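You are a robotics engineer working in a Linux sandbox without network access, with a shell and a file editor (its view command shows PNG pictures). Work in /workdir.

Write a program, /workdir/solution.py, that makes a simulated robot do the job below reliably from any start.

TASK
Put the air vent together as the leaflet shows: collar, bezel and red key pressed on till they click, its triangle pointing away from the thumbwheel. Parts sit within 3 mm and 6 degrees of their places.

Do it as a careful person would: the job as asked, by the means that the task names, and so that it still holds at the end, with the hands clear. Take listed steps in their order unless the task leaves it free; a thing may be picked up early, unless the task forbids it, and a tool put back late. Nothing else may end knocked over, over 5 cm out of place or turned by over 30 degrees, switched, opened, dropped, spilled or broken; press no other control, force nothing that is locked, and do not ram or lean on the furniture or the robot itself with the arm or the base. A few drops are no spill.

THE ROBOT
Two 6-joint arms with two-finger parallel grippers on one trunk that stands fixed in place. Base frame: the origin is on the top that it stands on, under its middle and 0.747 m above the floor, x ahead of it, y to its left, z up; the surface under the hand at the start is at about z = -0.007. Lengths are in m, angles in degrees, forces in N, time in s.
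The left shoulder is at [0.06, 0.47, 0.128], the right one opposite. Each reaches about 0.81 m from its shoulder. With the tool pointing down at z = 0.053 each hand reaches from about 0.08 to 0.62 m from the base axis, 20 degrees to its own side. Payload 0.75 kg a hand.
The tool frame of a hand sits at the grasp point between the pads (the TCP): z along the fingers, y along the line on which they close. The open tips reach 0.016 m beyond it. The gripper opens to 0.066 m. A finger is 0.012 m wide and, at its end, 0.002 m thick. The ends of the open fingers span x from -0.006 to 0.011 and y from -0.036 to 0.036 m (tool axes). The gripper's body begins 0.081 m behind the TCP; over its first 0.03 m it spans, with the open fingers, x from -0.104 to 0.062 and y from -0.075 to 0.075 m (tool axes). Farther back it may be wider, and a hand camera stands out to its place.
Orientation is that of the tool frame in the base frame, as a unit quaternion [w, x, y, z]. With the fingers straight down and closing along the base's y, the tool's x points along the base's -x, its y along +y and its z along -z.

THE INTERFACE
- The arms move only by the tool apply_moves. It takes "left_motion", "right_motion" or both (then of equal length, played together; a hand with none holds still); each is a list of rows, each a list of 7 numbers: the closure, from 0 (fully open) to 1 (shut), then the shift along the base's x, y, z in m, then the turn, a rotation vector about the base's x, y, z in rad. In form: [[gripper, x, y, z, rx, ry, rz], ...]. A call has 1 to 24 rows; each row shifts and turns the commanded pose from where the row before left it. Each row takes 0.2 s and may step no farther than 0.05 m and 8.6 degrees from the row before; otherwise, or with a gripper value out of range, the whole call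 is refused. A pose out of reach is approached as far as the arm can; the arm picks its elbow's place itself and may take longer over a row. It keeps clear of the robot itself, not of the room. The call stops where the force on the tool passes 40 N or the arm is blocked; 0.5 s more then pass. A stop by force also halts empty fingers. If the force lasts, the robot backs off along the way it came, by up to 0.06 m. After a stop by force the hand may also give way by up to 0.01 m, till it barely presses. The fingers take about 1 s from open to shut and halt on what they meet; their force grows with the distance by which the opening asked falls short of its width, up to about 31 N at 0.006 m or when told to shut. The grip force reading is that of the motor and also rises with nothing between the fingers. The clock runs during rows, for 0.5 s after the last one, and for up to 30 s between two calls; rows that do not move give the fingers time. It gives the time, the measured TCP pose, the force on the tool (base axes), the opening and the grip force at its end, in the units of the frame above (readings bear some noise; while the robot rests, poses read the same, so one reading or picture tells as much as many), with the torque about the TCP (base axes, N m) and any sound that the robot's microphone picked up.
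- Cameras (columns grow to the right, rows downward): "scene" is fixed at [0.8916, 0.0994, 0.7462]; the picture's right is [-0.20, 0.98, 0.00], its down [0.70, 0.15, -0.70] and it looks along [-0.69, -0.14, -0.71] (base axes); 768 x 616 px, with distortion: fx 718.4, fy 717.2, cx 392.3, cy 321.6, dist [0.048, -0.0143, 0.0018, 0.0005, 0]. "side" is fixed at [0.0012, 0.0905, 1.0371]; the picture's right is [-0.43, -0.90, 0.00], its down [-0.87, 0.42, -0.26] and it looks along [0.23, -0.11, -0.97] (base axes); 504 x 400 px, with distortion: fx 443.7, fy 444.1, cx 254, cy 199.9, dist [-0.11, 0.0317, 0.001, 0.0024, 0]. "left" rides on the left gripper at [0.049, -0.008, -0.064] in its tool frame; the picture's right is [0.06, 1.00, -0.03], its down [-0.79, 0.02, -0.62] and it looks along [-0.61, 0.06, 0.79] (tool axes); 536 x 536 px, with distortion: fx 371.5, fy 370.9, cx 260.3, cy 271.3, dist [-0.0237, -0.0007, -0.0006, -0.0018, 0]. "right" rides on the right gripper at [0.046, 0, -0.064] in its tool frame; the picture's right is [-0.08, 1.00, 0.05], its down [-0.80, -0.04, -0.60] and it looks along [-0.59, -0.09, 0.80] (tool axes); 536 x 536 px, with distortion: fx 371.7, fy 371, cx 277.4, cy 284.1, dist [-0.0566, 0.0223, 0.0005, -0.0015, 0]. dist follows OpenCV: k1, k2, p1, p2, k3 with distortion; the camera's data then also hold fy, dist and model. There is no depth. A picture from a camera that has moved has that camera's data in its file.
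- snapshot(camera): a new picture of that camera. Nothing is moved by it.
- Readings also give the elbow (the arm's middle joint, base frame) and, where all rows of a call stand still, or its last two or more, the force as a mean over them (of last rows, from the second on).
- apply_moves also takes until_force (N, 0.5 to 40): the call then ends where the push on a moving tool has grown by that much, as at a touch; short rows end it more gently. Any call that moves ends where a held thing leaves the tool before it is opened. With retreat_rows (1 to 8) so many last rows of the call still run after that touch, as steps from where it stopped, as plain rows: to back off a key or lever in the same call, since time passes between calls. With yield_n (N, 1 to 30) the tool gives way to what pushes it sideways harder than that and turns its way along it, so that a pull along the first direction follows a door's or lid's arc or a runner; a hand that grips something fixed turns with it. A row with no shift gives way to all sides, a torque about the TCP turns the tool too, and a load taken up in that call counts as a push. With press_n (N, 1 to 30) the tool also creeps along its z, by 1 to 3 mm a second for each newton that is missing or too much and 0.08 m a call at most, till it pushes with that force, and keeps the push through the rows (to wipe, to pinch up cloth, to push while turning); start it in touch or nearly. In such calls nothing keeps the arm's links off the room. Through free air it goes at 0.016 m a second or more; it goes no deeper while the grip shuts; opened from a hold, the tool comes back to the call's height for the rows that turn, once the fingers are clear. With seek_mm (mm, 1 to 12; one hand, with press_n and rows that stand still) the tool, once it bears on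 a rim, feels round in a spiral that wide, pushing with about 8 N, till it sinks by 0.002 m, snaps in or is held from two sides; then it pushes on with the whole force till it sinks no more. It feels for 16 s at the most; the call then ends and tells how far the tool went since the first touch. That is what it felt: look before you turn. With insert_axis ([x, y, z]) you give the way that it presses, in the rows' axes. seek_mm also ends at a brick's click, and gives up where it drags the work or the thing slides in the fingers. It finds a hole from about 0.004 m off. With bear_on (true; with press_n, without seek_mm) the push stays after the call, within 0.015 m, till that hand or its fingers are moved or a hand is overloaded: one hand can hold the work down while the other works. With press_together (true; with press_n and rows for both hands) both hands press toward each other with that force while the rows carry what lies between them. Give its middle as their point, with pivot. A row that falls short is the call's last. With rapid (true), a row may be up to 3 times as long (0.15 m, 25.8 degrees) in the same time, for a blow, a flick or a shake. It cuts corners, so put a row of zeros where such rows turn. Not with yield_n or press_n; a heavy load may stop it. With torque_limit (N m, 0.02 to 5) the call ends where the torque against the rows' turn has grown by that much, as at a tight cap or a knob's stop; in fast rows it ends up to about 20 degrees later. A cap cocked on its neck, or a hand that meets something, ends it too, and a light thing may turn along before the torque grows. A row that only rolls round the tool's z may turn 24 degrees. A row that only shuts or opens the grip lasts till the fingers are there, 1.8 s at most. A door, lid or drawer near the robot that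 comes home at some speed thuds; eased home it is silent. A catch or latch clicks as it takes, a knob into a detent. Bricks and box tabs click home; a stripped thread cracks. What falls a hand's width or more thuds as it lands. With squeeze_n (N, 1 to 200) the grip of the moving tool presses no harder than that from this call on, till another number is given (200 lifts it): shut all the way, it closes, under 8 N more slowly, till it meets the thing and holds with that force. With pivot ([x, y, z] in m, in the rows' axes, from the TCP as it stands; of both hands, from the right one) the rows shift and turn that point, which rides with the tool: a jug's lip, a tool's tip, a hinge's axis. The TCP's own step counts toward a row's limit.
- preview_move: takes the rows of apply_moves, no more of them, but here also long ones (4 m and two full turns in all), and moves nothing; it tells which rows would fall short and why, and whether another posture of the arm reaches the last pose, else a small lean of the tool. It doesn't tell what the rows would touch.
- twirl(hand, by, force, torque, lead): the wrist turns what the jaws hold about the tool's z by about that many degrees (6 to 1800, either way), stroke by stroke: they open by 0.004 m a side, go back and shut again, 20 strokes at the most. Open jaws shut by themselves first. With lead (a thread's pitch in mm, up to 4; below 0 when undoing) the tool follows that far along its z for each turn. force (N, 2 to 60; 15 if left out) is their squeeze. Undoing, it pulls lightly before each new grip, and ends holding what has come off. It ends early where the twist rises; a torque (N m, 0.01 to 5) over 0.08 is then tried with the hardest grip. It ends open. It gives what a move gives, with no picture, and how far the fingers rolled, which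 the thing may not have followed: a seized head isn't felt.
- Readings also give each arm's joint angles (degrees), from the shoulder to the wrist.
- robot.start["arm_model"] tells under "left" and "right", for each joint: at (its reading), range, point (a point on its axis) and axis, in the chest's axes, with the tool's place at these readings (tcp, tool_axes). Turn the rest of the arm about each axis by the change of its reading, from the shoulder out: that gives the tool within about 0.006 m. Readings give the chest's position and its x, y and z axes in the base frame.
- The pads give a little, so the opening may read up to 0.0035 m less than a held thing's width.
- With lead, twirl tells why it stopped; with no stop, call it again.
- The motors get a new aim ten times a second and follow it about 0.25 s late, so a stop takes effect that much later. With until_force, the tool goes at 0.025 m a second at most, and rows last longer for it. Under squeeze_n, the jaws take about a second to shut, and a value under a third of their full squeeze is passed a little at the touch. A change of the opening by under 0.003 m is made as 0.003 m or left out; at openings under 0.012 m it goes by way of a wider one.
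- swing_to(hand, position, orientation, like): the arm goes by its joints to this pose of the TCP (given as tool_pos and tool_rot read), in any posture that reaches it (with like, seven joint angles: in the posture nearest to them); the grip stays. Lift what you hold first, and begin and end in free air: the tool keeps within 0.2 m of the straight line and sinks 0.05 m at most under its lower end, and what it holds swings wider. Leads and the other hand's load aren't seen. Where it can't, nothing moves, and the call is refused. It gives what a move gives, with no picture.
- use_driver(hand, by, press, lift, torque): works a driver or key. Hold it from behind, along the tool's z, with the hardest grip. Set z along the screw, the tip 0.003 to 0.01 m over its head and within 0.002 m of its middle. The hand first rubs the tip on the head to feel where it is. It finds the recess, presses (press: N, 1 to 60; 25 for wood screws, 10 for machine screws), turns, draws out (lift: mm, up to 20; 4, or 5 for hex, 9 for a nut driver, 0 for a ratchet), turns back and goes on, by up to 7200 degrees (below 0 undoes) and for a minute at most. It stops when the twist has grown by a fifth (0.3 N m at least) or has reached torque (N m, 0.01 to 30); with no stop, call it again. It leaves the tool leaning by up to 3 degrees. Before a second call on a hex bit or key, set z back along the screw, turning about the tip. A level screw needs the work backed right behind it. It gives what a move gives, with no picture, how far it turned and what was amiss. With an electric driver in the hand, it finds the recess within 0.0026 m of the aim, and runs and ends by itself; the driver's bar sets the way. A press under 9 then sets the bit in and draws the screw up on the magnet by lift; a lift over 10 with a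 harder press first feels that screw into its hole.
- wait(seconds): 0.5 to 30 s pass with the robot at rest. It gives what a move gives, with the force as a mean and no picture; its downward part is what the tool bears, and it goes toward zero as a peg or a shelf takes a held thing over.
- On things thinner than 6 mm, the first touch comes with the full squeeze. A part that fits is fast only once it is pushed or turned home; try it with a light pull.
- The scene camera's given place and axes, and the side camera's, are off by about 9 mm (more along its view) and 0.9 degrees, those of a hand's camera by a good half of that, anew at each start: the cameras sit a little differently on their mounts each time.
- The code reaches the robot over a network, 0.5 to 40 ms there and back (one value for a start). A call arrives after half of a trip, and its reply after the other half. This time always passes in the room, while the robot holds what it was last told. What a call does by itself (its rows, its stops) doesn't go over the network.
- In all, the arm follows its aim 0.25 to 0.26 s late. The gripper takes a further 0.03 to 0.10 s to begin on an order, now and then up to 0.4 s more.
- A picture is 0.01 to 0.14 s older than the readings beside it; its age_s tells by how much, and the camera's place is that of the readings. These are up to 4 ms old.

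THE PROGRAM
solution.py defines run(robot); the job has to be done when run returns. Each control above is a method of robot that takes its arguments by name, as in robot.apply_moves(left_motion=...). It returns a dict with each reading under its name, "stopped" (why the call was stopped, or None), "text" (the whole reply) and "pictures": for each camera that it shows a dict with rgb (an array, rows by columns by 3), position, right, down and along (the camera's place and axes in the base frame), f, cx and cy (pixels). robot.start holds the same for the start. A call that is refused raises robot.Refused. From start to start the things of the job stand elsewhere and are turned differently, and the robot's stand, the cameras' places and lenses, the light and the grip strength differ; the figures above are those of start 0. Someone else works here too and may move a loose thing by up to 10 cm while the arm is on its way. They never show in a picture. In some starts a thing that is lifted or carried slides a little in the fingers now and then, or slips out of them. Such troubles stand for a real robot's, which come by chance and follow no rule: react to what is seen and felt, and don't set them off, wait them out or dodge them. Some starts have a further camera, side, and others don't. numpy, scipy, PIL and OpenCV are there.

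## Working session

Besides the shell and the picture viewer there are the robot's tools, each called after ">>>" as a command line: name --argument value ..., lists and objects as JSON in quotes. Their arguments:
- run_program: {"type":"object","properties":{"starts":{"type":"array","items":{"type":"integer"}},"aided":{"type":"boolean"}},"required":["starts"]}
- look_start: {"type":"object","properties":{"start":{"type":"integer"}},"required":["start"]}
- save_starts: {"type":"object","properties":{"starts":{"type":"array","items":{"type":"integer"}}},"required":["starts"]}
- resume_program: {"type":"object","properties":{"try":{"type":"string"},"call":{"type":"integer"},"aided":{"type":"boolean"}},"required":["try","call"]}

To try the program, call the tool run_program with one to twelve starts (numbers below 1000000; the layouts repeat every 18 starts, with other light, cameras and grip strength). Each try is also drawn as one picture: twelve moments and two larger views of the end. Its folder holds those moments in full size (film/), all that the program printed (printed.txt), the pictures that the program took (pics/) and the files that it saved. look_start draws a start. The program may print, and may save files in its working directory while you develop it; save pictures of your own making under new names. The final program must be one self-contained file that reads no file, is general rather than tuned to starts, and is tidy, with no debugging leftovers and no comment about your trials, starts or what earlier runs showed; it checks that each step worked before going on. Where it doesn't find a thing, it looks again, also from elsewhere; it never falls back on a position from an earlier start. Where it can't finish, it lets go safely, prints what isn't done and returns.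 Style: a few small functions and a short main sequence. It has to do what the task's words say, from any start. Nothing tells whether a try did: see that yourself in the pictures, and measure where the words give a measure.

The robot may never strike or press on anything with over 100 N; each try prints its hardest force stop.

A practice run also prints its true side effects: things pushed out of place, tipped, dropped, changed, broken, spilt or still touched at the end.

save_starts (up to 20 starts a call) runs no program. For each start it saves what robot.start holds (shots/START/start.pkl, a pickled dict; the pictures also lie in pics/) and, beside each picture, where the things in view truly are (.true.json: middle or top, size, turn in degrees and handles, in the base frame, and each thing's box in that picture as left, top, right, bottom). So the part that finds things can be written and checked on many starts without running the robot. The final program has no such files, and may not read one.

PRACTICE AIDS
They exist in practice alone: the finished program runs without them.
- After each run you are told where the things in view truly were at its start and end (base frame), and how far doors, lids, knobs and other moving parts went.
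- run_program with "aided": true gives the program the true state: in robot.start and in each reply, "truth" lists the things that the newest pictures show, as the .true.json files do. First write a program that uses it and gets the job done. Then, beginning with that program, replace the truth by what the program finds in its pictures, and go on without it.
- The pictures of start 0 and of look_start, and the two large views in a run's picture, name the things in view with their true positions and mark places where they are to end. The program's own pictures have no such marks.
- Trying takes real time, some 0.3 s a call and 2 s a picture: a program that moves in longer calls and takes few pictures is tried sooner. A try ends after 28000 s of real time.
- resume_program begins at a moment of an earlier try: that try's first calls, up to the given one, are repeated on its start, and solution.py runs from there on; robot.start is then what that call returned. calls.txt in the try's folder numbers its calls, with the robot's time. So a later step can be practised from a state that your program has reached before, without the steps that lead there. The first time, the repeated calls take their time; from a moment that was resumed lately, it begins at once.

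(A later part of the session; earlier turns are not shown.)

```bash
cd /workdir && ls && wc -l src/* && cat mk.sh && cat src/a_geom.py src/b_model.py src/b_parts.py
```

```text
__pycache__
bundle.py
data
dev.py
ex
mk.sh
mont.py
old
pics
runs
shots
solution.py
src
start0
t.py
t_cal.py
t_find.py
t_h.py
t_leaf.py
t_mount.py
t_plan.py
v
   72 src/a_geom.py
  101 src/b_model.py
   39 src/b_parts.py
  187 src/c_vision.py
   43 src/d_kin.py
   47 src/e_fingers.py
   81 src/f_arm.py
  105 src/g_bench.py
  126 src/h_find.py
   47 src/i_work.py
   70 src/j_handle.py
  918 total
#!/bin/bash
# usage: mk.sh tail.py  -> solution.py
cd /workdir; cat src/[a-y]_*.py "$@" > solution.py; python3 -m py_compile solution.py && wc -l solution.py
"""Puts the air vent together: vanes, collar, slats, thumbwheel, bezel, red key.

Every thing is a model made of boxes whose edges are fitted to the pictures. The hands are steered by what their own
cameras see, since the arms' readings are too rough for the fits. Lengths are in mm, poses are 4 x 4 matrices.
"""
import collections
import itertools

import cv2
import numpy as np
from numpy.linalg import inv, norm
from scipy.optimize import least_squares
from scipy.spatial.transform import Rotation


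# ---------------------------------------------------------------- poses

def pose(at=(0, 0, 0), yaw=0.0, pitch=0.0, roll=0.0):
    T = np.eye(4)
    T[:3, :3] = Rotation.from_euler("ZYX", [yaw, pitch, roll], degrees=True).as_matrix()
    T[:3, 3] = at
    return T


def from_step(step):
    """The pose for a shift and a rotation vector (rad)."""
    T = np.eye(4)
    T[:3, :3] = Rotation.from_rotvec(step[3:]).as_matrix()
    T[:3, 3] = step[:3]
    return T


def to_step(T):
    return np.r_[T[:3, 3], Rotation.from_matrix(T[:3, :3]).as_rotvec()]


def gap(start, end):
    """Shift and rotation vector from one pose to another, in the axes in which both are given."""
    return np.r_[end[:3, 3] - start[:3, 3], Rotation.from_matrix(end[:3, :3] @ start[:3, :3].T).as_rotvec()]


def moved(T, step):
    out = from_step(np.r_[0, 0, 0, step[3:]]) @ T
    out[:3, 3] = T[:3, 3] + step[:3]
    return out


def raised(T, by):
    return pose((0, 0, by)) @ T


def stretched(T, by):
    return pose(T[:3, 3] * (by - 1)) @ T


def apart(one, other):
    """The distance and the angle (degrees) between two poses."""
    step = gap(one, other)
    return norm(step[:3]), np.degrees(norm(step[3:]))


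def apply(T, points):
    return np.asarray(points) @ T[:3, :3].T + T[:3, 3]


def yaw_of(T):
    return np.degrees(np.arctan2(T[1, 0], T[0, 0]))


def unit(v):
    return v / (norm(v, axis=-1, keepdims=True) + 1e-9)


# ---------------------------------------------------------------- shapes

# Rough (red, blue) values of a material's top faces and of its side faces.
PAINTS = {"table": ((60, 120), (60, 120)), "wood": ((200, 125), (120, 60)), "black": ((48, 55), (9, 9)),
          "grey": ((125, 140), (48, 55)), "chrome": ((180, 190), (70, 85)), "white": ((235, 235), (140, 135)),
          "shaded": ((165, 160), (140, 135)), "red": ((220, 45), (150, 20))}
SHADES = np.log(np.array(list(PAINTS.values()), float) + 15)


class Shape:
    """A union of boxes, each with a pose, half sizes and a paint."""

    def __init__(self, boxes=()):
        self.boxes = list(boxes)
        self.poses = np.array([b[0] for b in self.boxes], np.float32).reshape(-1, 4, 4)
        self.halves = np.array([b[1] for b in self.boxes], np.float32).reshape(-1, 3)
        self.paints = np.array([list(PAINTS).index(b[2]) for b in self.boxes], int)
        self._edges = None

    def __add__(self, other):
        return Shape(self.boxes + other.boxes)

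    def at(self, T):
        return Shape((T @ B, half, paint) for B, half, paint in self.boxes)

    def scaled(self, by):
        return Shape((stretched(B, by), half * by, paint) for B, half, paint in self.boxes)

    def local(self, points):
        """The points in every box's own axes: boxes by points by 3."""
        return (np.float32(points)[None] - self.poses[:, None, :3, 3]) @ self.poses[:, :3, :3]

    def distance(self, points):
        return norm(np.maximum(np.abs(self.local(points)) - self.halves[:, None], 0), axis=2).min(0)

    def paint_at(self, points):
        inside = (np.abs(self.local(points)) < self.halves[:, None]).all(2)
        return np.where(inside.any(0), self.paints[inside.argmax(0)], 0)

    def edges(self):
        """Points on the creases and paint borders, their directions, and weights that are low where shadows lie."""
        if self._edges is None:
            spacing = np.clip(self.halves.max() / 15, 1.5, 3.5)
            found = []
            for B, half, _ in self.boxes:
                for k, a, b in itertools.product(range(3), (-1, 1), (-1, 1)):
                    (along, u, v), size = np.roll(B[:3, :3].T, -k, 0), np.roll(half, -k)
                    n = int(round(2 * size[0] / spacing))
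                    middle = B[:3, 3] + a * size[1] * u + b * size[2] * v
                    found += [(middle + size[0] * ((2 * i + 1) / n - 1) * along, along, u, v) for i in range(n)]
            points, along, u, v = np.array(found).transpose(1, 0, 2)
            around = np.sort([self.paint_at(points + a * u + b * v) for a in (-.3, .3) for b in (-.3, .3)], axis=0)
            solid = (around > 0).sum(0)
            keep = (solid % 2 == 1) | ((solid == 2) & (around[2] != around[3]))
            shaded = (solid == 3) | (points[:, 2] < points[:, 2].min() + 0.1)
            self._edges = points[keep], along[keep], np.where(shaded, 0.25, 1)[keep]
        return self._edges

    def cast(self, eye, rays, shrink=0.0):
        """How far along each ray it meets the shape, and the shade there (the table's where it misses)."""
        start = self.local([eye])
        slope = 1 / (np.float32(rays)[None] @ self.poses[:, :3, :3] + np.float32(1e-9))
        middle, reach = -start * slope, np.abs(slope) * (self.halves[:, None] - shrink)
        near, far = middle - reach, middle + reach
        enter = np.maximum(np.maximum(near[..., 0], near[..., 1]), near[..., 2])
        enter[(enter > np.minimum(np.minimum(far[..., 0], far[..., 1]), far[..., 2])) | (enter < 0)] = np.inf
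        hit, each = enter.argmin(0), np.arange(len(rays))
        upright = np.abs(self.poses[hit, 2, near[hit, each].argmax(1)]) < 0.5
        return enter[hit, each], SHADES[np.where(enter[hit, each] < np.inf, self.paints[hit], 0), upright.astype(int)]


def box(xs, ys, zs, paint):
    """A box from three ranges; a single number stands for minus to plus that much."""
    spans = np.array([(-s, s) if np.isscalar(s) else sorted(s) for s in (xs, ys, zs)], float)
    return Shape([(pose(spans.mean(1)), (spans[:, 1] - spans[:, 0]) / 2, paint)])


def union(shapes):
    return Shape(b for shape in shapes for b in shape.boxes)


def twice(shape):
    return shape + shape.at(pose(yaw=180))


def frame(outer, inner, zs, paint):
    return twice(box(outer[0], (inner[1], outer[1]), zs, paint) + box((inner[0], outer[0]), inner[1], zs, paint))


def comb(half, ys, zs, notches, paint):
    """A wall along x with notches in its top."""
    ends = [-half] + [x + side * 3.4 for x in notches for side in (-1, 1)] + [half]
    teeth = [box(ends[i:i + 2], ys, (zs[1] - 6, zs[1]), paint) for i in range(0, len(ends), 2)]
    return union(teeth) + box(half, ys, (zs[0], zs[1] - 6), paint)


def drum(half, radius, sides, paint):
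    """A cylinder along x."""
    plank = box(half, radius * np.tan(np.pi / sides), radius, paint)
    return union(plank.at(pose(roll=360 * i / sides)) for i in range(sides // 2))

# ---------------------------------------------------------------- the things, at their nominal size

ACROSS = pose(yaw=90)
VANE_SLOTS, SLAT_SLOTS = (-69, -43, -17, 9, 35), (-27, -9, 9, 27)
VANE_RACK, SLAT_RACK = (-64, -32, 0, 32, 64), (-45, -15, 15, 45)
PIN_DEPTH = 3.2  # of a pin's axis under the top of the wall that bears it


def stand(half, length, notches):
    return (twice(comb(length, (half - 5, half), (0, 28), notches, "white"))
            + box(length, half - 5, (0, 3.3), "shaded")).at(ACROSS)


SKIRT = frame((92.8, 43.8), (90, 41), (0, 7.6), "grey")
SLAT = (box(66, 2, (8.7, 10.7), "chrome") + box(66, 1.5, (-17.3, 8.7), "black") + twice(box((66, 72), 2, 2, "black")))
SHAPES = {
    "housing": union(comb(90, (36 * s, 41 * s), (0, 36), VANE_SLOTS, "black") for s in (-1, 1))
    + box((-90, -85), 36, (0, 36), "black") + box((51, 90), 36, (0, 36), "black") + box(118, 66, (-8, 0), "wood")
    + twice(union(box(xs, ys, (0, 15), "wood")
                  for xs, ys in (((90, 102.6), 24.8), ((42, 78), (41, 53.6)), ((-42, -78), (41, 53.6))))),
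    "vane stand": stand(41, 80, VANE_RACK),
    "slat stand": stand(73, 61, SLAT_RACK),
    "wheel stand": stand(17, 16, (0,)),
    "vane": box(35, 1.6, (-17.3, 10.7), "grey") + twice(box((35, 40), 2, 2, "grey")),
    "slat": SLAT,
    "tabbed slat": box(14.4, 4, (5, 16.7), "chrome") + SLAT,
    "collar": twice(box(90, (36, 41), (6, 36), "grey")) + SKIRT
    + union(comb(36, (-x - 5, -x), (6, 36), notches, "grey").at(ACROSS)
            for x, notches in ((-90, SLAT_SLOTS), (51, SLAT_SLOTS), (56, (-14,)), (85, (-14,)))),
    "thumbwheel": drum(6, 17, 24, "black") + drum(11, 4.5, 8, "black") + box(16, 2, 2, "black"),
    "bezel": frame((90, 41), (85, 36), (6, 14), "chrome") + frame((92.8, 43.8), (90, 41), (0, 7.6), "chrome")
    + box((51, 61), 36, (6, 14), "chrome") + box((61, 85), (5.6, 36), (6, 14), "chrome")
    + box((64.2, 81.8), (14.7, 29.3), (14, 19), "black"),
    "key": union(box(6.5, (3, 4.6), (12.4, 13), "white").at(pose((0, -1.5, 0), yaw)) for yaw in (60, 180, 300))
    + box(12, 10.5, (0, 12.9), "red"),
    "leaflet": box(210, (0, 3), (0, 303), "white").at(pose(roll=-30)),
}
ONE_WAY = ("housing", "collar", "bezel", "key")  # the others are alike from both ends
```

```bash
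cd /workdir && cat src/c_vision.py src/d_kin.py src/e_fingers.py src/f_arm.py
```

```text
# ---------------------------------------------------------------- fitting shapes to pictures

TO_FEATURES = np.array([[0.5, 0.7], [0.5, -0.7]], np.float32)  # log (red, blue) to brightness and warmth


class View:
    """A picture freed of distortion, with its camera's pose and a mask of the pixels that can be used."""

    def __init__(self, picture):
        self.focal = np.array([picture["f"], picture.get("fy", picture["f"])])
        self.centre = np.array([picture["cx"], picture["cy"]])
        K = np.array([[self.focal[0], 0, self.centre[0]], [0, self.focal[1], self.centre[1]], [0, 0, 1]])
        lens, rgb = np.array(picture.get("dist", np.zeros(5)), float), np.ascontiguousarray(picture["rgb"], np.uint8)
        self.rgb = cv2.undistort(rgb, K, lens)
        filled = cv2.undistort(np.full(rgb.shape[:2], 255, np.uint8), K, lens) // 255
        self.mask = cv2.erode(filled, np.ones((7, 7)), borderValue=0)
        self.pose = pose(1000 * np.array(picture["position"]))
        axes = np.column_stack([picture[k] for k in ("right", "down", "along")])
        self.pose[:3, :3] = Rotation.from_matrix(axes).as_matrix()
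        self.red_blue = cv2.GaussianBlur(np.float32(self.rgb[..., ::2]), (0, 0), 0.7)
        self.step = 2 if self.pose[2, 3] < 500 else 1
        self._slopes, self._maps = None, {}

    def project(self, points):
        """Pixels of points given in the camera's frame."""
        return points[..., :2] / np.maximum(points[..., 2:], 1) * self.focal + self.centre

    def on_level(self, pixel, height):
        ray = self.pose[:3, :3] @ np.r_[(pixel - self.centre) / self.focal, 1]
        return self.pose[:3, 3] + ray * (height - self.pose[2, 3]) / min(ray[2], -1e-3)

    def usable(self, pixels):
        return read(self.mask, pixels[None], cv2.INTER_NEAREST)[0] > 0

    def edge_map(self, way, hue):
        """From 0 to 1, where an edge faces in one of 16 directions with one of 4 kinds of contrast."""
        if self._slopes is None:
            features = np.log(self.red_blue + 15) @ TO_FEATURES
            features = cv2.GaussianBlur(features, (0, 0), 0.5 * self.step)[::self.step, ::self.step]
            mask = self.mask[::self.step, ::self.step, None]
            self._slopes = [cv2.Sobel(features, -1, 1 - k, k) / 8 * mask for k in (0, 1)]
        if (way, hue) not in self._maps:
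            gx, gy = (s @ np.float32([np.cos(hue * np.pi / 4), np.sin(hue * np.pi / 4)]) for s in self._slopes)
            c, s = np.float32([np.cos(way * np.pi / 8), np.sin(way * np.pi / 8)])
            strength = np.clip((c * gx + s * gy - 1.5 * np.abs(c * gy - s * gx) - 0.01) / 0.06, 0, 1)
            self._maps[way, hue] = (cv2.dilate(strength, np.ones((3, 3))) + strength) / 2
        return self._maps[way, hue]


def read(image, pixels, how=cv2.INTER_LINEAR):
    return cv2.remap(image, np.float32(pixels[..., 0]), np.float32(pixels[..., 1]), how)


def outline(view, shape, T, others=None, most=900, whole=False):
    """The shape's edge points that should show when it stands at T, with normals, contrasts and weights."""
    to_camera = inv(view.pose) @ T
    points, along, weights = shape.edges()
    pixels = view.project(apply(to_camera, points))
    keep = np.random.default_rng(0).permutation(np.flatnonzero(view.usable(pixels) | whole))[:2 * most]
    points, pixels, weights = points[keep], pixels[keep], weights[keep]
    run = view.project(apply(to_camera, points + along[keep])) - pixels
    normals = unit(run)[:, ::-1] * [1, -1]
    scene = shape + others.at(inv(T)) if others else shape
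    eye, depth = inv(to_camera)[:3, 3], apply(to_camera, points)[:, 2:]
    aside = np.c_[normals / view.focal * depth, 0 * depth] @ to_camera[:3, :3] * 1.2
    contrast = (scene.cast(eye, points + aside - eye)[1] - scene.cast(eye, points - aside - eye)[1]) @ TO_FEATURES
    keep = (scene.cast(eye, points - eye, 0.1)[0] > 1) & (norm(contrast, axis=1) > 0.25)
    keep &= norm(run, axis=1) * depth[:, 0] / view.focal[0] > 0.35
    return points[keep], normals[keep], unit(contrast[keep]), weights[keep]


def motion(view, T, points):
    """Pixels of a shape's points, and how they move with a shift and a turn of the shape: points by 2 by 6."""
    arms = points @ T[:3, :3].T
    p = apply(inv(view.pose), arms + T[:3, 3])
    by_shift = (np.eye(2, 3) - (p[:, :2] / p[:, 2:])[..., None] * [0, 0, 1]) * (view.focal / p[:, 2:])[..., None]
    by_shift = by_shift @ view.pose[:3, :3].T
    return view.project(p), np.concatenate([by_shift, np.cross(arms[:, None], by_shift)], axis=2)


def nearest_edges(view, pixels, normals, contrasts, width):
    """For each expected edge, the offset along its normal of the likeliest real one, and its clearness (0 to 1)."""
    offsets = np.arange(-int(2 * width) - 3, int(2 * width) + 4)
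    line, side = pixels[:, None] + offsets[:, None] * normals[:, None], normals[:, None, ::-1] * [1.5, -1.5]
    profile = sum(read(view.red_blue, line + k * side) for k in (-1, 0, 1)) / 3
    slope = np.gradient(profile, axis=1) / (profile.mean(1, keepdims=True) + 15)
    slope = (slope @ TO_FEATURES * contrasts[:, None]).sum(2)
    left, mid, right = slope[:, :-2], slope[:, 1:-1], slope[:, 2:]
    peaks = (mid >= left) & (mid > right) & (mid > 0.012) & (read(view.mask, line[:, 1:-1], cv2.INTER_NEAREST) > 0)
    clear = peaks * mid / (np.abs(mid) + 0.03)
    where = offsets[1:-1] + np.clip((right - left) / (4 * mid - 2 * left - 2 * right + 1e-9), -.5, .5)
    best = np.arange(len(pixels)), (clear * np.exp(-0.5 * (where / width) ** 2)).argmax(1)
    return where[best], clear[best]


def shift_scores(view, pixels, normals, contrasts, reach):
    """How well the edges match for each shift of up to reach (columns, rows) cells of the edge maps."""
    hues = np.round(np.arctan2(contrasts[:, 1], contrasts[:, 0]) * 4 / np.pi).astype(int) % 8
    ways = (np.round(np.arctan2(normals[:, 1], normals[:, 0]) * 8 / np.pi).astype(int) + 8 * (hues // 4)) % 16
    total = np.zeros((2 * reach[1] + 1, 2 * reach[0] + 1), np.float32)
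    corners = (np.round(pixels / view.step).astype(int) - reach).tolist()
    for (x, y), way, hue in zip(corners, ways.tolist(), (hues % 4).tolist()):
        patch = view.edge_map(way, hue)[max(y, 0):max(y + len(total), 0), max(x, 0):max(x + len(total[0]), 0)]
        top, left = max(-y, 0), max(-x, 0)
        total[top:top + patch.shape[0], left:left + patch.shape[1]] += patch
    return total / max(len(pixels), 1)


def doubt(shift, turn, axes=np.eye(4)):
    """The covariance of a pose from its likely errors along and about these axes (mm, degrees)."""
    root = np.kron(np.eye(2), axes[:3, :3]) * np.r_[np.ones(3) * shift, np.radians(np.ones(3) * turn)]
    return root @ root.T


def rough_fits(view, shape, guess, spread, others, count):
    """The poses within the spread at which the shape's edges match best."""
    points, normals, contrasts, _ = outline(view, shape, guess, others, 250)
    if len(points) < 12:
        return []
    pixels, J = motion(view, guess, points)
    root = np.linalg.cholesky(spread)
    _, sizes, modes = np.linalg.svd(((J - J.mean(0)) @ root).reshape(-1, 6) / len(points) ** .5, full_matrices=False)
    cell = max(1.5 * view.step, np.prod(sizes[:3] + 1) ** (1 / 3) / 1.5)
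    grid = np.array(list(itertools.product(*[np.arange(-int(3 * s / cell), int(3 * s / cell) + 1) * cell / s
                                             for s in sizes])))
    reach = np.minimum(3 * norm(J.mean(0) @ root, axis=1) / view.step + 1, 70).astype(int)
    tries = []
    for amounts in grid[np.argsort(norm(grid, axis=1))[:min((norm(grid, axis=1) < 3).sum(), 300)]]:
        bent = motion(view, moved(guess, root @ modes.T @ amounts), points)[0]
        bent += pixels.mean(0) - bent.mean(0)
        _, score, _, peak = cv2.minMaxLoc(shift_scores(view, bent, normals, contrasts, reach))
        tries.append((score, bent + (peak - reach) * view.step))
    poses = []
    for _, wanted in sorted(tries, key=lambda t: -t[0])[:count]:
        T = guess
        for _ in range(3):
            pixels, J = motion(view, T, points)
            J, miss = J.reshape(-1, 6) / 8, (wanted - pixels).ravel() / 8
            T = moved(T, np.linalg.solve(J.T @ J + inv(spread), J.T @ miss + inv(spread) @ gap(T, guess)))
        poses.append(T)
    return poses


Fit = collections.namedtuple("Fit", "pose score count")  # score: the share of the edge points that were found


def polish(views, shape, T, guess, spread, others=None):
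    """Draws the shape's edges onto those of the pictures."""
    prior = inv(spread)
    for widths in ((3, 3, 2, 2), (1.5, 1.5, 1.2, 1.2)):
        outlines = [(view, *outline(view, shape, T, others)) for view in views]
        outlines = [o for o in outlines if len(o[1]) > 10]
        if not outlines:
            return Fit(guess, 0.0, 0)
        for width in widths:
            A, b, found, count = prior.copy(), prior @ gap(T, guess), 0, 0
            for view, points, normals, contrasts, weights in outlines:
                pixels, J = motion(view, T, points)
                miss, clear = nearest_edges(view, pixels, normals, contrasts, width)
                J = (J * normals[..., None]).sum(1)
                weighted = J.T * weights * clear / (1 + (miss / width) ** 2) ** 2 / 3
                A, b, count = A + weighted @ J, b + weighted @ miss, count + weights.sum()
                found += weights @ (np.minimum(2 * clear, 1) * np.exp(-0.5 * (miss / (0.4 + 0.5 * view.step)) ** 2))
            T = moved(T, np.linalg.solve(A, b))
    return Fit(T, found / count, count)


def fit(views, shape, guess, spread, others=None, count=2):
    """Finds a shape near a guess. Others is what else stands in the pictures, in the base frame."""
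    starts = [guess] + [T for view in views for T in rough_fits(view, shape, guess, spread, others, count)]
    return max((polish(views, shape, T, guess, spread, others) for T in starts), key=lambda f: f.score)


def sweep(view, shape, height, yaws, cell=130):
    """Tries a shape all over a picture, standing at this height. Gives the likeliest poses with rough scores."""
    found, reach = [], np.full(2, cell // 2 // view.step + 1)
    for pixel in itertools.product(*(np.arange(cell / 2, n - 20, cell) for n in view.mask.shape[::-1])):
        spot = view.on_level(pixel, height)
        if not (-100 < spot[0] < 750 and abs(spot[1]) < 650):
            continue
        for yaw in yaws:
            points, normals, contrasts, _ = outline(view, shape, pose(spot, yaw), most=120, whole=True)
            pixels = view.project(apply(inv(view.pose) @ pose(spot, yaw), points))
            _, score, _, peak = cv2.minMaxLoc(shift_scores(view, pixels, normals, contrasts, reach))
            found.append((score, view, pose(view.on_level(pixel + (peak - reach) * view.step, height), yaw)))
    return sorted(found, key=lambda f: -f[0])[:4]

# ---------------------------------------------------------------- an arm's joints

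DOWN = pose(pitch=180)


class Chain:
    """The six joints of an arm (rad), after the robot's own arm model."""

    def __init__(self, start, side):
        model = start["arm_model"][side]
        self.used = [i for i, axis in enumerate(model["axis"]) if any(axis)]
        chest = pose(1000 * np.array(start["chest position"]))
        self.axes = unit(np.array(model["axis"])[self.used])
        self.points = apply(chest, 1000 * np.array(model["point"])[self.used])
        self.rest, self.ranges = (np.radians(model[key])[self.used] for key in ("at", "range"))
        self.tool = chest @ pose(1000 * np.array(model["tcp"]))
        self.tool[:3, :3] = Rotation.from_matrix(np.transpose(model["tool_axes"])).as_matrix()
        T, J, (_, shoulder, elbow, _, wrist, _) = self.forward(np.zeros(6))
        self.lengths = norm(np.diff([shoulder, elbow, wrist, T[:3, 3]], axis=0), axis=1)
        self.crook, self.senses = np.arcsin(unit(elbow - shoulder)[0]), np.sign(J[3:].sum(0))

    def forward(self, joints):
        """The tool's pose, how it moves with each joint, and where the joints are."""
        T, points, axes = np.eye(4), [], []
        turns = Rotation.from_rotvec(self.axes * (joints - self.rest)[:, None]).as_matrix()
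        for point, axis, turn in zip(self.points, self.axes, turns):
            points.append(apply(T, point))
            axes.append(T[:3, :3] @ axis)
            T[:3, 3] += T[:3, :3] @ (point - turn @ point)
            T[:3, :3] = T[:3, :3] @ turn
        T, points, axes = T @ self.tool, np.array(points), np.array(axes)
        return T, np.c_[np.cross(axes, T[:3, 3] - points), axes].T, points

    def inverse(self, T):
        """The joints that put the tool at T with the elbow up. Out of reach, the elbow comes out stretched."""
        upper, fore, hand = self.lengths
        x, y, z = T[:3, 3] - hand * T[:3, 2] - self.points[1]
        waist, slope, span = np.arctan2(y, x), np.arctan2(np.hypot(x, y), z), norm([x, y, z])
        a, b = (np.arccos(min((m * m + span * span - n * n) / (2 * m * span), 1))
                for m, n in ((upper, fore), (fore, upper)))
        wrist = Rotation.from_euler("ZY", [waist, slope + b]).inv() * Rotation.from_matrix(T[:3, :3])
        return np.r_[waist, slope - a - self.crook, a + b + self.crook, wrist.as_euler("ZYZ")] * self.senses

# ---------------------------------------------------------------- the robot's own shape

TIP = pose((3.3, 0, 16))  # between the fingertips, in the tool's frame
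GRIPPER = (box((-35, 40), 75, (-111, -81), "black") + box((-104, 62), 25, (-135, -78), "black")
           + box(35, 35, (-220, -111), "black") + box((40, 62), 12, (-78, -56), "black"))
ROBOT = (drum(23, 46, 8, "black").at(pose((0, 0, 22), pitch=90)) + box(28, 36, (45, 100), "black")
         + box((-60, 20), 22, (100, 600), "black")
         + union((box((-142, 162), 102, (-10, 10), "black") + box((-110, 122), 62, (0, 150), "black"))
                 .at(pose((0, y, 0))) for y in (-470, 470)))


def finger(side, width, back):
    """The corners of a finger's section, this far behind its tip, in the tool's frame."""
    tip = np.array([(x, y, 16) for x in (-1.7, 8.3) for y in (0, 1.5)])
    root = np.array([(x, y, -24) for x in (-16, 16) for y in (3.9, 19.4)])
    return (tip + (root - tip) * back / 40 + [0, width / 2, 0]) * [1, side, 1]


def hide_fingers(view, tool, width):
    for side in (-1, 1):
        corners = apply(inv(view.pose) @ tool, np.r_[finger(side, width, 0), finger(side, width, 80)])
        if corners[:4, 2].min() > 30:
            hull = cv2.convexHull(np.int32(view.project(corners)))
            cv2.fillConvexPoly(view.mask, hull, 0)
            cv2.polylines(view.mask, [hull], True, 0, 7)


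def fit_mount(view, mount, width):
    """The camera's pose in the tool's frame, from the outline of the dark fingers."""
    T, prior = view.pose @ inv(mount), inv(doubt(2, 0.1))
    for search in (10, 8, 5, 3, 2, 1.5, 1.5):
        points, normals = [], []
        for side in (-1, 1):
            corners = np.r_[finger(side, width, 0), finger(side, width, 30)]
            pixels = motion(view, T, corners)[0]
            hull = cv2.convexHull(np.float32(pixels), returnPoints=False)[:, 0]
            for a, b in zip(hull, np.roll(hull, -1)):
                n = int(norm(pixels[b] - pixels[a]) / 2) * (min(a, b) < 4)
                points += list(np.linspace(corners[a], corners[b], n))
                normals += [unit(pixels[b] - pixels[a])[::-1] * [1, -1]] * n
        (pixels, J), normals = motion(view, T, np.array(points)), np.array(normals)
        miss, clear = nearest_edges(view, pixels, normals, np.tile([1.0, 0], (len(points), 1)), search)
        J = (J * normals[..., None]).sum(1)
        weighted = J.T * clear / (1 + (miss / search) ** 2) ** 2 / 3
        T = moved(T, np.linalg.solve(weighted @ J + prior, weighted @ miss + prior @ gap(T, view.pose @ inv(mount))))
    return Fit(inv(T) @ view.pose, np.mean((np.abs(miss) < 1.5) & (clear > 0.3)), len(points))


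# ---------------------------------------------------------------- moving an arm

class Trouble(Exception):
    """A step did not work."""


class Arm:
    """One arm. Its pose is the tool's true one, as far as the offsets of the joints' readings are known.

    A joint hangs off its aim by its sag, and follows the aim only after some play; both are learnt as it moves.
    """

    def __init__(self, robot, side):
        self.robot, self.side, self.chain = robot, side, Chain(robot.start, side)
        self.offsets, self.drift, self.closure = np.zeros(6), np.zeros(6), 0.0
        self.play = np.radians([0.15, 0.7, 0.43, 0.15, 0.2, 0.15])
        self.mount = inv(self.take_in(robot.start)) @ View(robot.start["pictures"][side]).pose
        self.aim = self.joints + self.sag(self.joints)

    @property
    def pose(self):
        return self.chain.forward(self.joints + self.offsets)[0]

    def sag(self, joints):
        reach = norm((self.chain.forward(joints)[2][4] - self.chain.points[1])[:2])
        return np.radians([0, -0.0028 * (reach - 250), -0.45, 0, -0.1, 0]) + self.drift

    def take_in(self, reply):
        T = pose(1000 * np.array(reply[self.side + "_tool_pos"]))
        T[:3, :3] = Rotation.from_quat(np.roll(reply[self.side + "_tool_rot"], -1)).as_matrix()
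        self.joints, self.width = self.chain.inverse(T), 1000 * reply[self.side + "_gripper_width"]
        return T

    def send(self, aims, **options):
        rows = []
        for aim in aims:
            step = gap(self.chain.forward(self.aim)[0], self.chain.forward(aim)[0])
            n = int(max(norm(step[:3]) / 35, norm(step[3:]) / 0.14)) + 1
            rows += [[self.closure, *(step[:3] / n / 1000), *(step[3:] / n)]] * n
            self.aim = aim
        for first in range(0, len(rows), 24):
            reply = self.robot.apply_moves(**{self.side + "_motion": rows[first:first + 24]}, **options)
            self.take_in(reply)
            if reply["stopped"] or "out of reach" in reply["text"]:
                self.aim = self.joints.copy()
                raise Trouble(f"the {self.side} arm stopped: {reply['stopped'] or 'out of reach'}")
        return reply

    def follow(self, path):
        """Goes through a list of true joint angles."""
        self.drift *= 0.5
        aims = [joints - self.offsets + self.sag(joints) for joints in path]
        aims[-1] += self.play * np.clip((path[-1] - path[-2]) / 0.01, -1, 1)
        self.send(aims[1:] + aims[-1:])

    def nudge(self, target):
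        """One short move toward a pose. The smallest corrections are left to the wrist, which sticks least."""
        T, J, _ = self.chain.forward(self.joints + self.offsets)
        step = self.chain.inverse(target) - self.chain.inverse(T)
        free = np.abs(step) > np.radians([0.1, 0.15, 0.15, -1, -1, 0.2])
        J[3:] *= 40
        step[free], step[~free] = np.linalg.lstsq(J[:, free], J @ step, rcond=None)[0], 0
        way, goal = np.sign(step) * (np.abs(step) > np.radians(0.07)), self.joints + step
        self.send([goal + self.sag(goal) + way * self.play])
        self.drift = np.clip(self.drift + 0.4 * (goal - self.joints), -0.025, 0.025)

    def glide(self, target, within=0.6):
        """Goes straight to a pose nearby in short steps, and corrects till it is there."""
        start, step = self.pose, gap(self.pose, target)
        for share in np.linspace(0, 1, int(max(norm(step[:3]) / 6, norm(step[3:]) / 0.1)) + 2)[1:-1]:
            self.nudge(moved(start, share * step))
        for _ in range(7):
            if norm(gap(self.pose, target) * [1, 1, 0.6, 30, 30, 50]) < within:
                break
            self.nudge(target)

    def open_to(self, width):
        self.closure = float(np.clip(1 - width / 66, 0, 1))
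        self.send([self.aim] * 2)
```

```bash
cd /workdir && cat src/g_bench.py src/h_find.py
```

```text
# ---------------------------------------------------------------- what is known about the bench

class Thing:
    """A thing on the table, on another thing or in a hand."""

    def __init__(self, kind, scale, place=np.eye(4), base=None):
        self.kind, self.shape, self.place, self.base = kind, SHAPES[kind].scaled(scale), stretched(place, scale), base

    @property
    def pose(self):
        return self.base.pose @ self.place if self.base else self.place

    def put(self, T, base=None):
        self.place, self.base = inv(base.pose) @ T if base else T, base


class Bench:
    """The arms and the things, with the size of the parts and the height of the table at this start."""

    def __init__(self, robot):
        self.robot, self.arms = robot, [Arm(robot, "left"), Arm(robot, "right")]
        self.scale, self.table, self.things, self.housing = 1.0, 0.0, [], None

    def other(self, arm):
        return self.arms[arm is self.arms[0]]

    def loaded(self, thing):
        """The shape of a thing with all that it bears."""
        load = [t.shape.at(t.place) for t in self.things if t.base is thing]
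        return union([thing.shape] + load) if load else thing.shape

    def around(self, thing):
        """The shape of everything else near a thing."""
        return union(t.shape.at(t.pose) for t in self.things
                     if thing not in (t, t.base) and apart(t.pose, thing.pose)[0] < 250)

    def look(self, arm):
        view = View(self.robot.snapshot(camera=arm.side)["pictures"][arm.side])
        view.pose = arm.pose @ arm.mount
        for each in self.arms:
            hide_fingers(view, each.pose, each.width)
        return view

    def update(self, thing, views, spread, least=0.55):
        """Refits a thing near where it is thought to be, and tells whether it is there."""
        found = fit(views, self.loaded(thing), thing.pose, spread, self.around(thing))
        if found.score > least:
            thing.put(found.pose, thing.base)
        return found.score > least

    def obstacles(self, *ignored):
        return (union(t.shape.at(t.pose) for t in self.things if t not in ignored and t.base not in self.arms)
                + ROBOT + box(900, 900, (-50, self.table), "table"))

    def travel(self, arm, target):
        """Lifts the hand, swings it over clear of everything, and lowers it to the target."""
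        blocks = self.obstacles() + GRIPPER.at(self.other(arm).pose)
        points = np.vstack([GRIPPER.edges()[0][::6], TIP[:3, 3]]
                           + [apply(t.place, t.shape.edges()[0][::8]) for t in self.things if t.base is arm])
        rise, fall = (climb(arm, T, self.table + 150) for T in (arm.pose, target))
        tucked = [np.r_[ends[-1][0], np.radians([-10, 105, 0, 85]), ends[-1][5]] for ends in (rise, fall)]
        ways = [spaced([rise[-1], *via, fall[-1]]) for via in ([], [np.mean(tucked, axis=0)], tucked)]
        way = max(ways, key=lambda w: min(25, *(blocks.distance(apply(arm.chain.forward(q)[0], points)).min() for q in w)))
        arm.follow(rise + way[1:-1] + fall[::-1])

    def park(self, arm):
        if apart(arm.pose, perch(arm, 26, 220))[0] > 30:
            self.travel(arm, perch(arm, 26, 220))


def reaches(arm, T, bend=27):
    """Whether the arm can put the tool there with its elbow bent by this much and room left in every joint."""
    joints = arm.chain.inverse(T)
    return (np.all(joints[[2, 4]] > np.radians([bend, 15]))
            and np.all((joints > arm.chain.ranges[:, 0] + 0.08) & (joints < arm.chain.ranges[:, 1] - 0.08)))


def climb(arm, T, height):
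    """The joints on the way straight up from a pose, to this height or as far as the arm gets."""
    poses = [raised(T, by) for by in np.arange(0, max(height - T[2, 3], 1), 20)]
    return [arm.chain.inverse(P) for P in poses[:1] + list(itertools.takewhile(lambda P: reaches(arm, P), poses[1:]))]


def spaced(path):
    return path[:1] + [q for a, b in zip(path, path[1:]) for q in np.linspace(a, b, int(np.abs(b - a).max() / .13) + 2)[1:]]


def perch(arm, turn, out, height=280, pitch=15):
    """A pose high over the table, turned this far inward about the arm's shoulder."""
    return pose((*arm.chain.points[1][:2], 0), turn * arm.chain.senses[0]) @ pose((out, 0, height), 0, pitch) @ DOWN


def vantage(arm, spot, distance, yaw=0, pitch=0, lean=0):
    """A pose from which the hand's camera sees a spot; the angles count from the arm's own line to it."""
    bearing = np.degrees(np.arctan2(*(spot - arm.chain.points[1])[1::-1]))
    return (pose(spot, bearing, -lean) @ pose(yaw=yaw, pitch=pitch) @ DOWN
            @ pose(distance * np.array([0.45, 0, -0.89]) - arm.mount[:3, 3]))


def first_free(bench, arm, poses):
    """The first of these poses that the arm reaches, well clear of everything, or None."""
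    blocks, points = bench.obstacles(), np.vstack([GRIPPER.edges()[0][::6], finger(1, 66, 0), finger(-1, 66, 0)])
    return next((T for T in poses if reaches(arm, T, 40) and blocks.distance(apply(T, points)).min() > 35), None)


# ---------------------------------------------------------------- finding the things, and calibrating

OVERVIEWS = ((92, 250), (70, 260), (48, 250), (26, 220))
CLOSER_VIEWS = ((80, 130, 230, 30), (35, 130, 230, 30), (84, 350, 190, 15), (98, 300, 190, 15), (62, 420, 220, 12),
                (44, 400, 220, 12), (22, 380, 260, 12), (112, 220))


def survey(bench, perches):
    """Pictures of the table from both hands."""
    views = []
    for arm in bench.arms:
        bench.park(bench.other(arm))
        arm.closure = 0.0
        for numbers in perches:
            bench.travel(arm, perch(arm, *numbers))
            views.append((arm, arm.joints, bench.look(arm)))
    return views


def posed(shots):
    for arm, joints, view in shots:
        view.pose = arm.chain.forward(joints + arm.offsets)[0] @ arm.mount
    return [view for _, _, view in shots]


def fixed_views(bench):
    """Pictures from the room's cameras, whose poses are corrected on the housing once that is known."""
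    for arm in bench.arms:
        bench.park(arm)
    views = [View(bench.robot.snapshot(camera=name)["pictures"][name])
             for name in ("scene", "side") if name in bench.robot.start["pictures"]]
    for view in views if bench.housing else ():
        found = fit([view], bench.loaded(bench.housing), bench.housing.pose, doubt(18, 0.9))
        if found.score > 0.6:
            view.pose = bench.housing.pose @ inv(found.pose) @ view.pose
    return views


def search(views, shape, height, spread, yaws):
    """The pose of a shape that these pictures bear out best, or None."""
    hints = sorted((hint for view in views for hint in sweep(view, shape, height, yaws)[:2]), key=lambda h: -h[0])
    best, most = None, 0
    for _, view, T in hints[:7]:
        found = fit([view], shape, T, spread, count=1)
        turned = [found.pose @ pose(yaw=by) for by in (90, 180, 270) if len(yaws) > 20]
        found = max([found] + [polish([view], shape, T, T, spread) for T in turned], key=lambda f: f.score)
        if found.score > 0.68:
            checks = [polish([v], shape, found.pose, found.pose, doubt(2, 0.5)) for v in views]
            support = sum(f.count * max(f.score - 0.55, 0) ** 2 for f in checks)
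            best, most = (found.pose, support) if support > most else (best, most)
    return best


def calibrate(bench, housing):
    """Looks at the housing from all round, to learn the joints' offsets, the cameras' mounts and the parts' size."""
    mounts, sightings = [arm.mount for arm in bench.arms], []
    given = np.r_[np.zeros(24), housing[:2, 3], 0, yaw_of(housing), 1]
    loose = np.r_[np.tile([.02, .01, .01, .05, .03, .05, 5, 5, 5, .006, .006, .006], 2), 30, 30, 8, 3, .05]

    def misses(x):
        seen = [gap(bench.arms[k].chain.forward(joints + x[12 * k:][:6])[0] @ moved(mounts[k], x[12 * k + 6:][:6])
                    @ stretched(sight, x[28]), pose(x[24:27], x[27])) for k, joints, sight in sightings]
        return np.r_[np.ravel(np.array(seen) * [2, 2, 2, 300, 300, 300]), (x - given) / loose]

    def adopt(x):
        x = least_squares(misses, x, x_scale=loose, loss="soft_l1", ftol=1e-4).x
        for k, arm in enumerate(bench.arms):
            arm.offsets, arm.mount = x[12 * k:][:6], moved(mounts[k], x[12 * k + 6:][:6])
        return x

    x = given.copy()
    for k, arm in enumerate(bench.arms):
        bench.park(bench.other(arm))
        views = []
        for angles in ((0, -12), (0, 15), (-70, 25), (-140, 35), (-90, -10), (90, -10), (140, 35), (70, 25)):
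            T = first_free(bench, arm, (vantage(arm, x[24:27] + [0, 0, 18], distance, *angles, lean)
                                        for distance in (225, 280) for lean in range(0, 45, 5)))
            if T is None:
                continue
            bench.travel(arm, T)
            view, spread = bench.look(arm), doubt(15, 3) if len(views) < 4 else doubt(6, 1.5)
            found = fit([view], SHAPES["housing"].scaled(x[28]), pose(x[24:27], x[27]), spread)
            if found.score > 0.68:
                views.append(view)
                sightings.append((k, arm.joints, stretched(inv(view.pose) @ found.pose, 1 / x[28])))
                x = adopt(x)
        if len(views) < 4:
            raise Trouble("the housing was not seen well enough to calibrate on")
        for view in views:
            view.mask[:] = 1
        found = max((fit_mount(view, arm.mount, arm.width) for view in views), key=lambda f: f.score)
        if found.score > 0.7:
            given[12 * k + 6:][:3], loose[12 * k + 6:][:3] = gap(mounts[k], found.pose)[:3], 0.1
            x = adopt(x)
    bench.scale, bench.table = x[28], x[26] - 8 * x[28]
    bench.housing = Thing("housing", bench.scale)
    bench.housing.put(pose(x[24:27], x[27]))
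    bench.things.append(bench.housing)


def locate(bench, thing, views=None):
    """Finds a thing that stands on the table: in the given pictures or, failing that, in new ones from elsewhere."""
    height = bench.table + bench.scale * {"thumbwheel": 17, "housing": 8}.get(thing.kind, 0)
    spread = doubt((6, 6, 2), (0.5, 0.5, 4)) if bench.housing else doubt(15, 3)
    yaws = range(-130, -45, 6) if thing.kind == "leaflet" else range(0, 360 if thing.kind in ONE_WAY else 180, 9)
    for look in (lambda: views or posed(survey(bench, OVERVIEWS)), lambda: posed(survey(bench, CLOSER_VIEWS)),
                 lambda: fixed_views(bench)):
        found = search(look(), bench.loaded(thing), height, spread, yaws)
        if found is not None:
            return thing.put(found)
    raise Trouble(f"the {thing.kind} was not found")


def take_stock(bench):
    """Finds the housing, calibrates on it, and finds everything else."""
    shots, housing = survey(bench, OVERVIEWS), Thing("housing", 1)
    locate(bench, housing, posed(shots))
    calibrate(bench, housing.pose)
    views = posed(shots)
    for kind in ("leaflet", "vane stand", "slat stand", "collar", "bezel", "key", "thumbwheel"):
        thing = Thing(kind, 1 if kind == "leaflet" else bench.scale, pose((0, 0, -500)))
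        bench.things += [thing] + [Thing(kind.split()[0], bench.scale, pose((0, y, 28 - PIN_DEPTH)), thing)
                                   for y in {"vane stand": VANE_RACK, "slat stand": SLAT_RACK}.get(kind, ())]
        locate(bench, thing, views)
```

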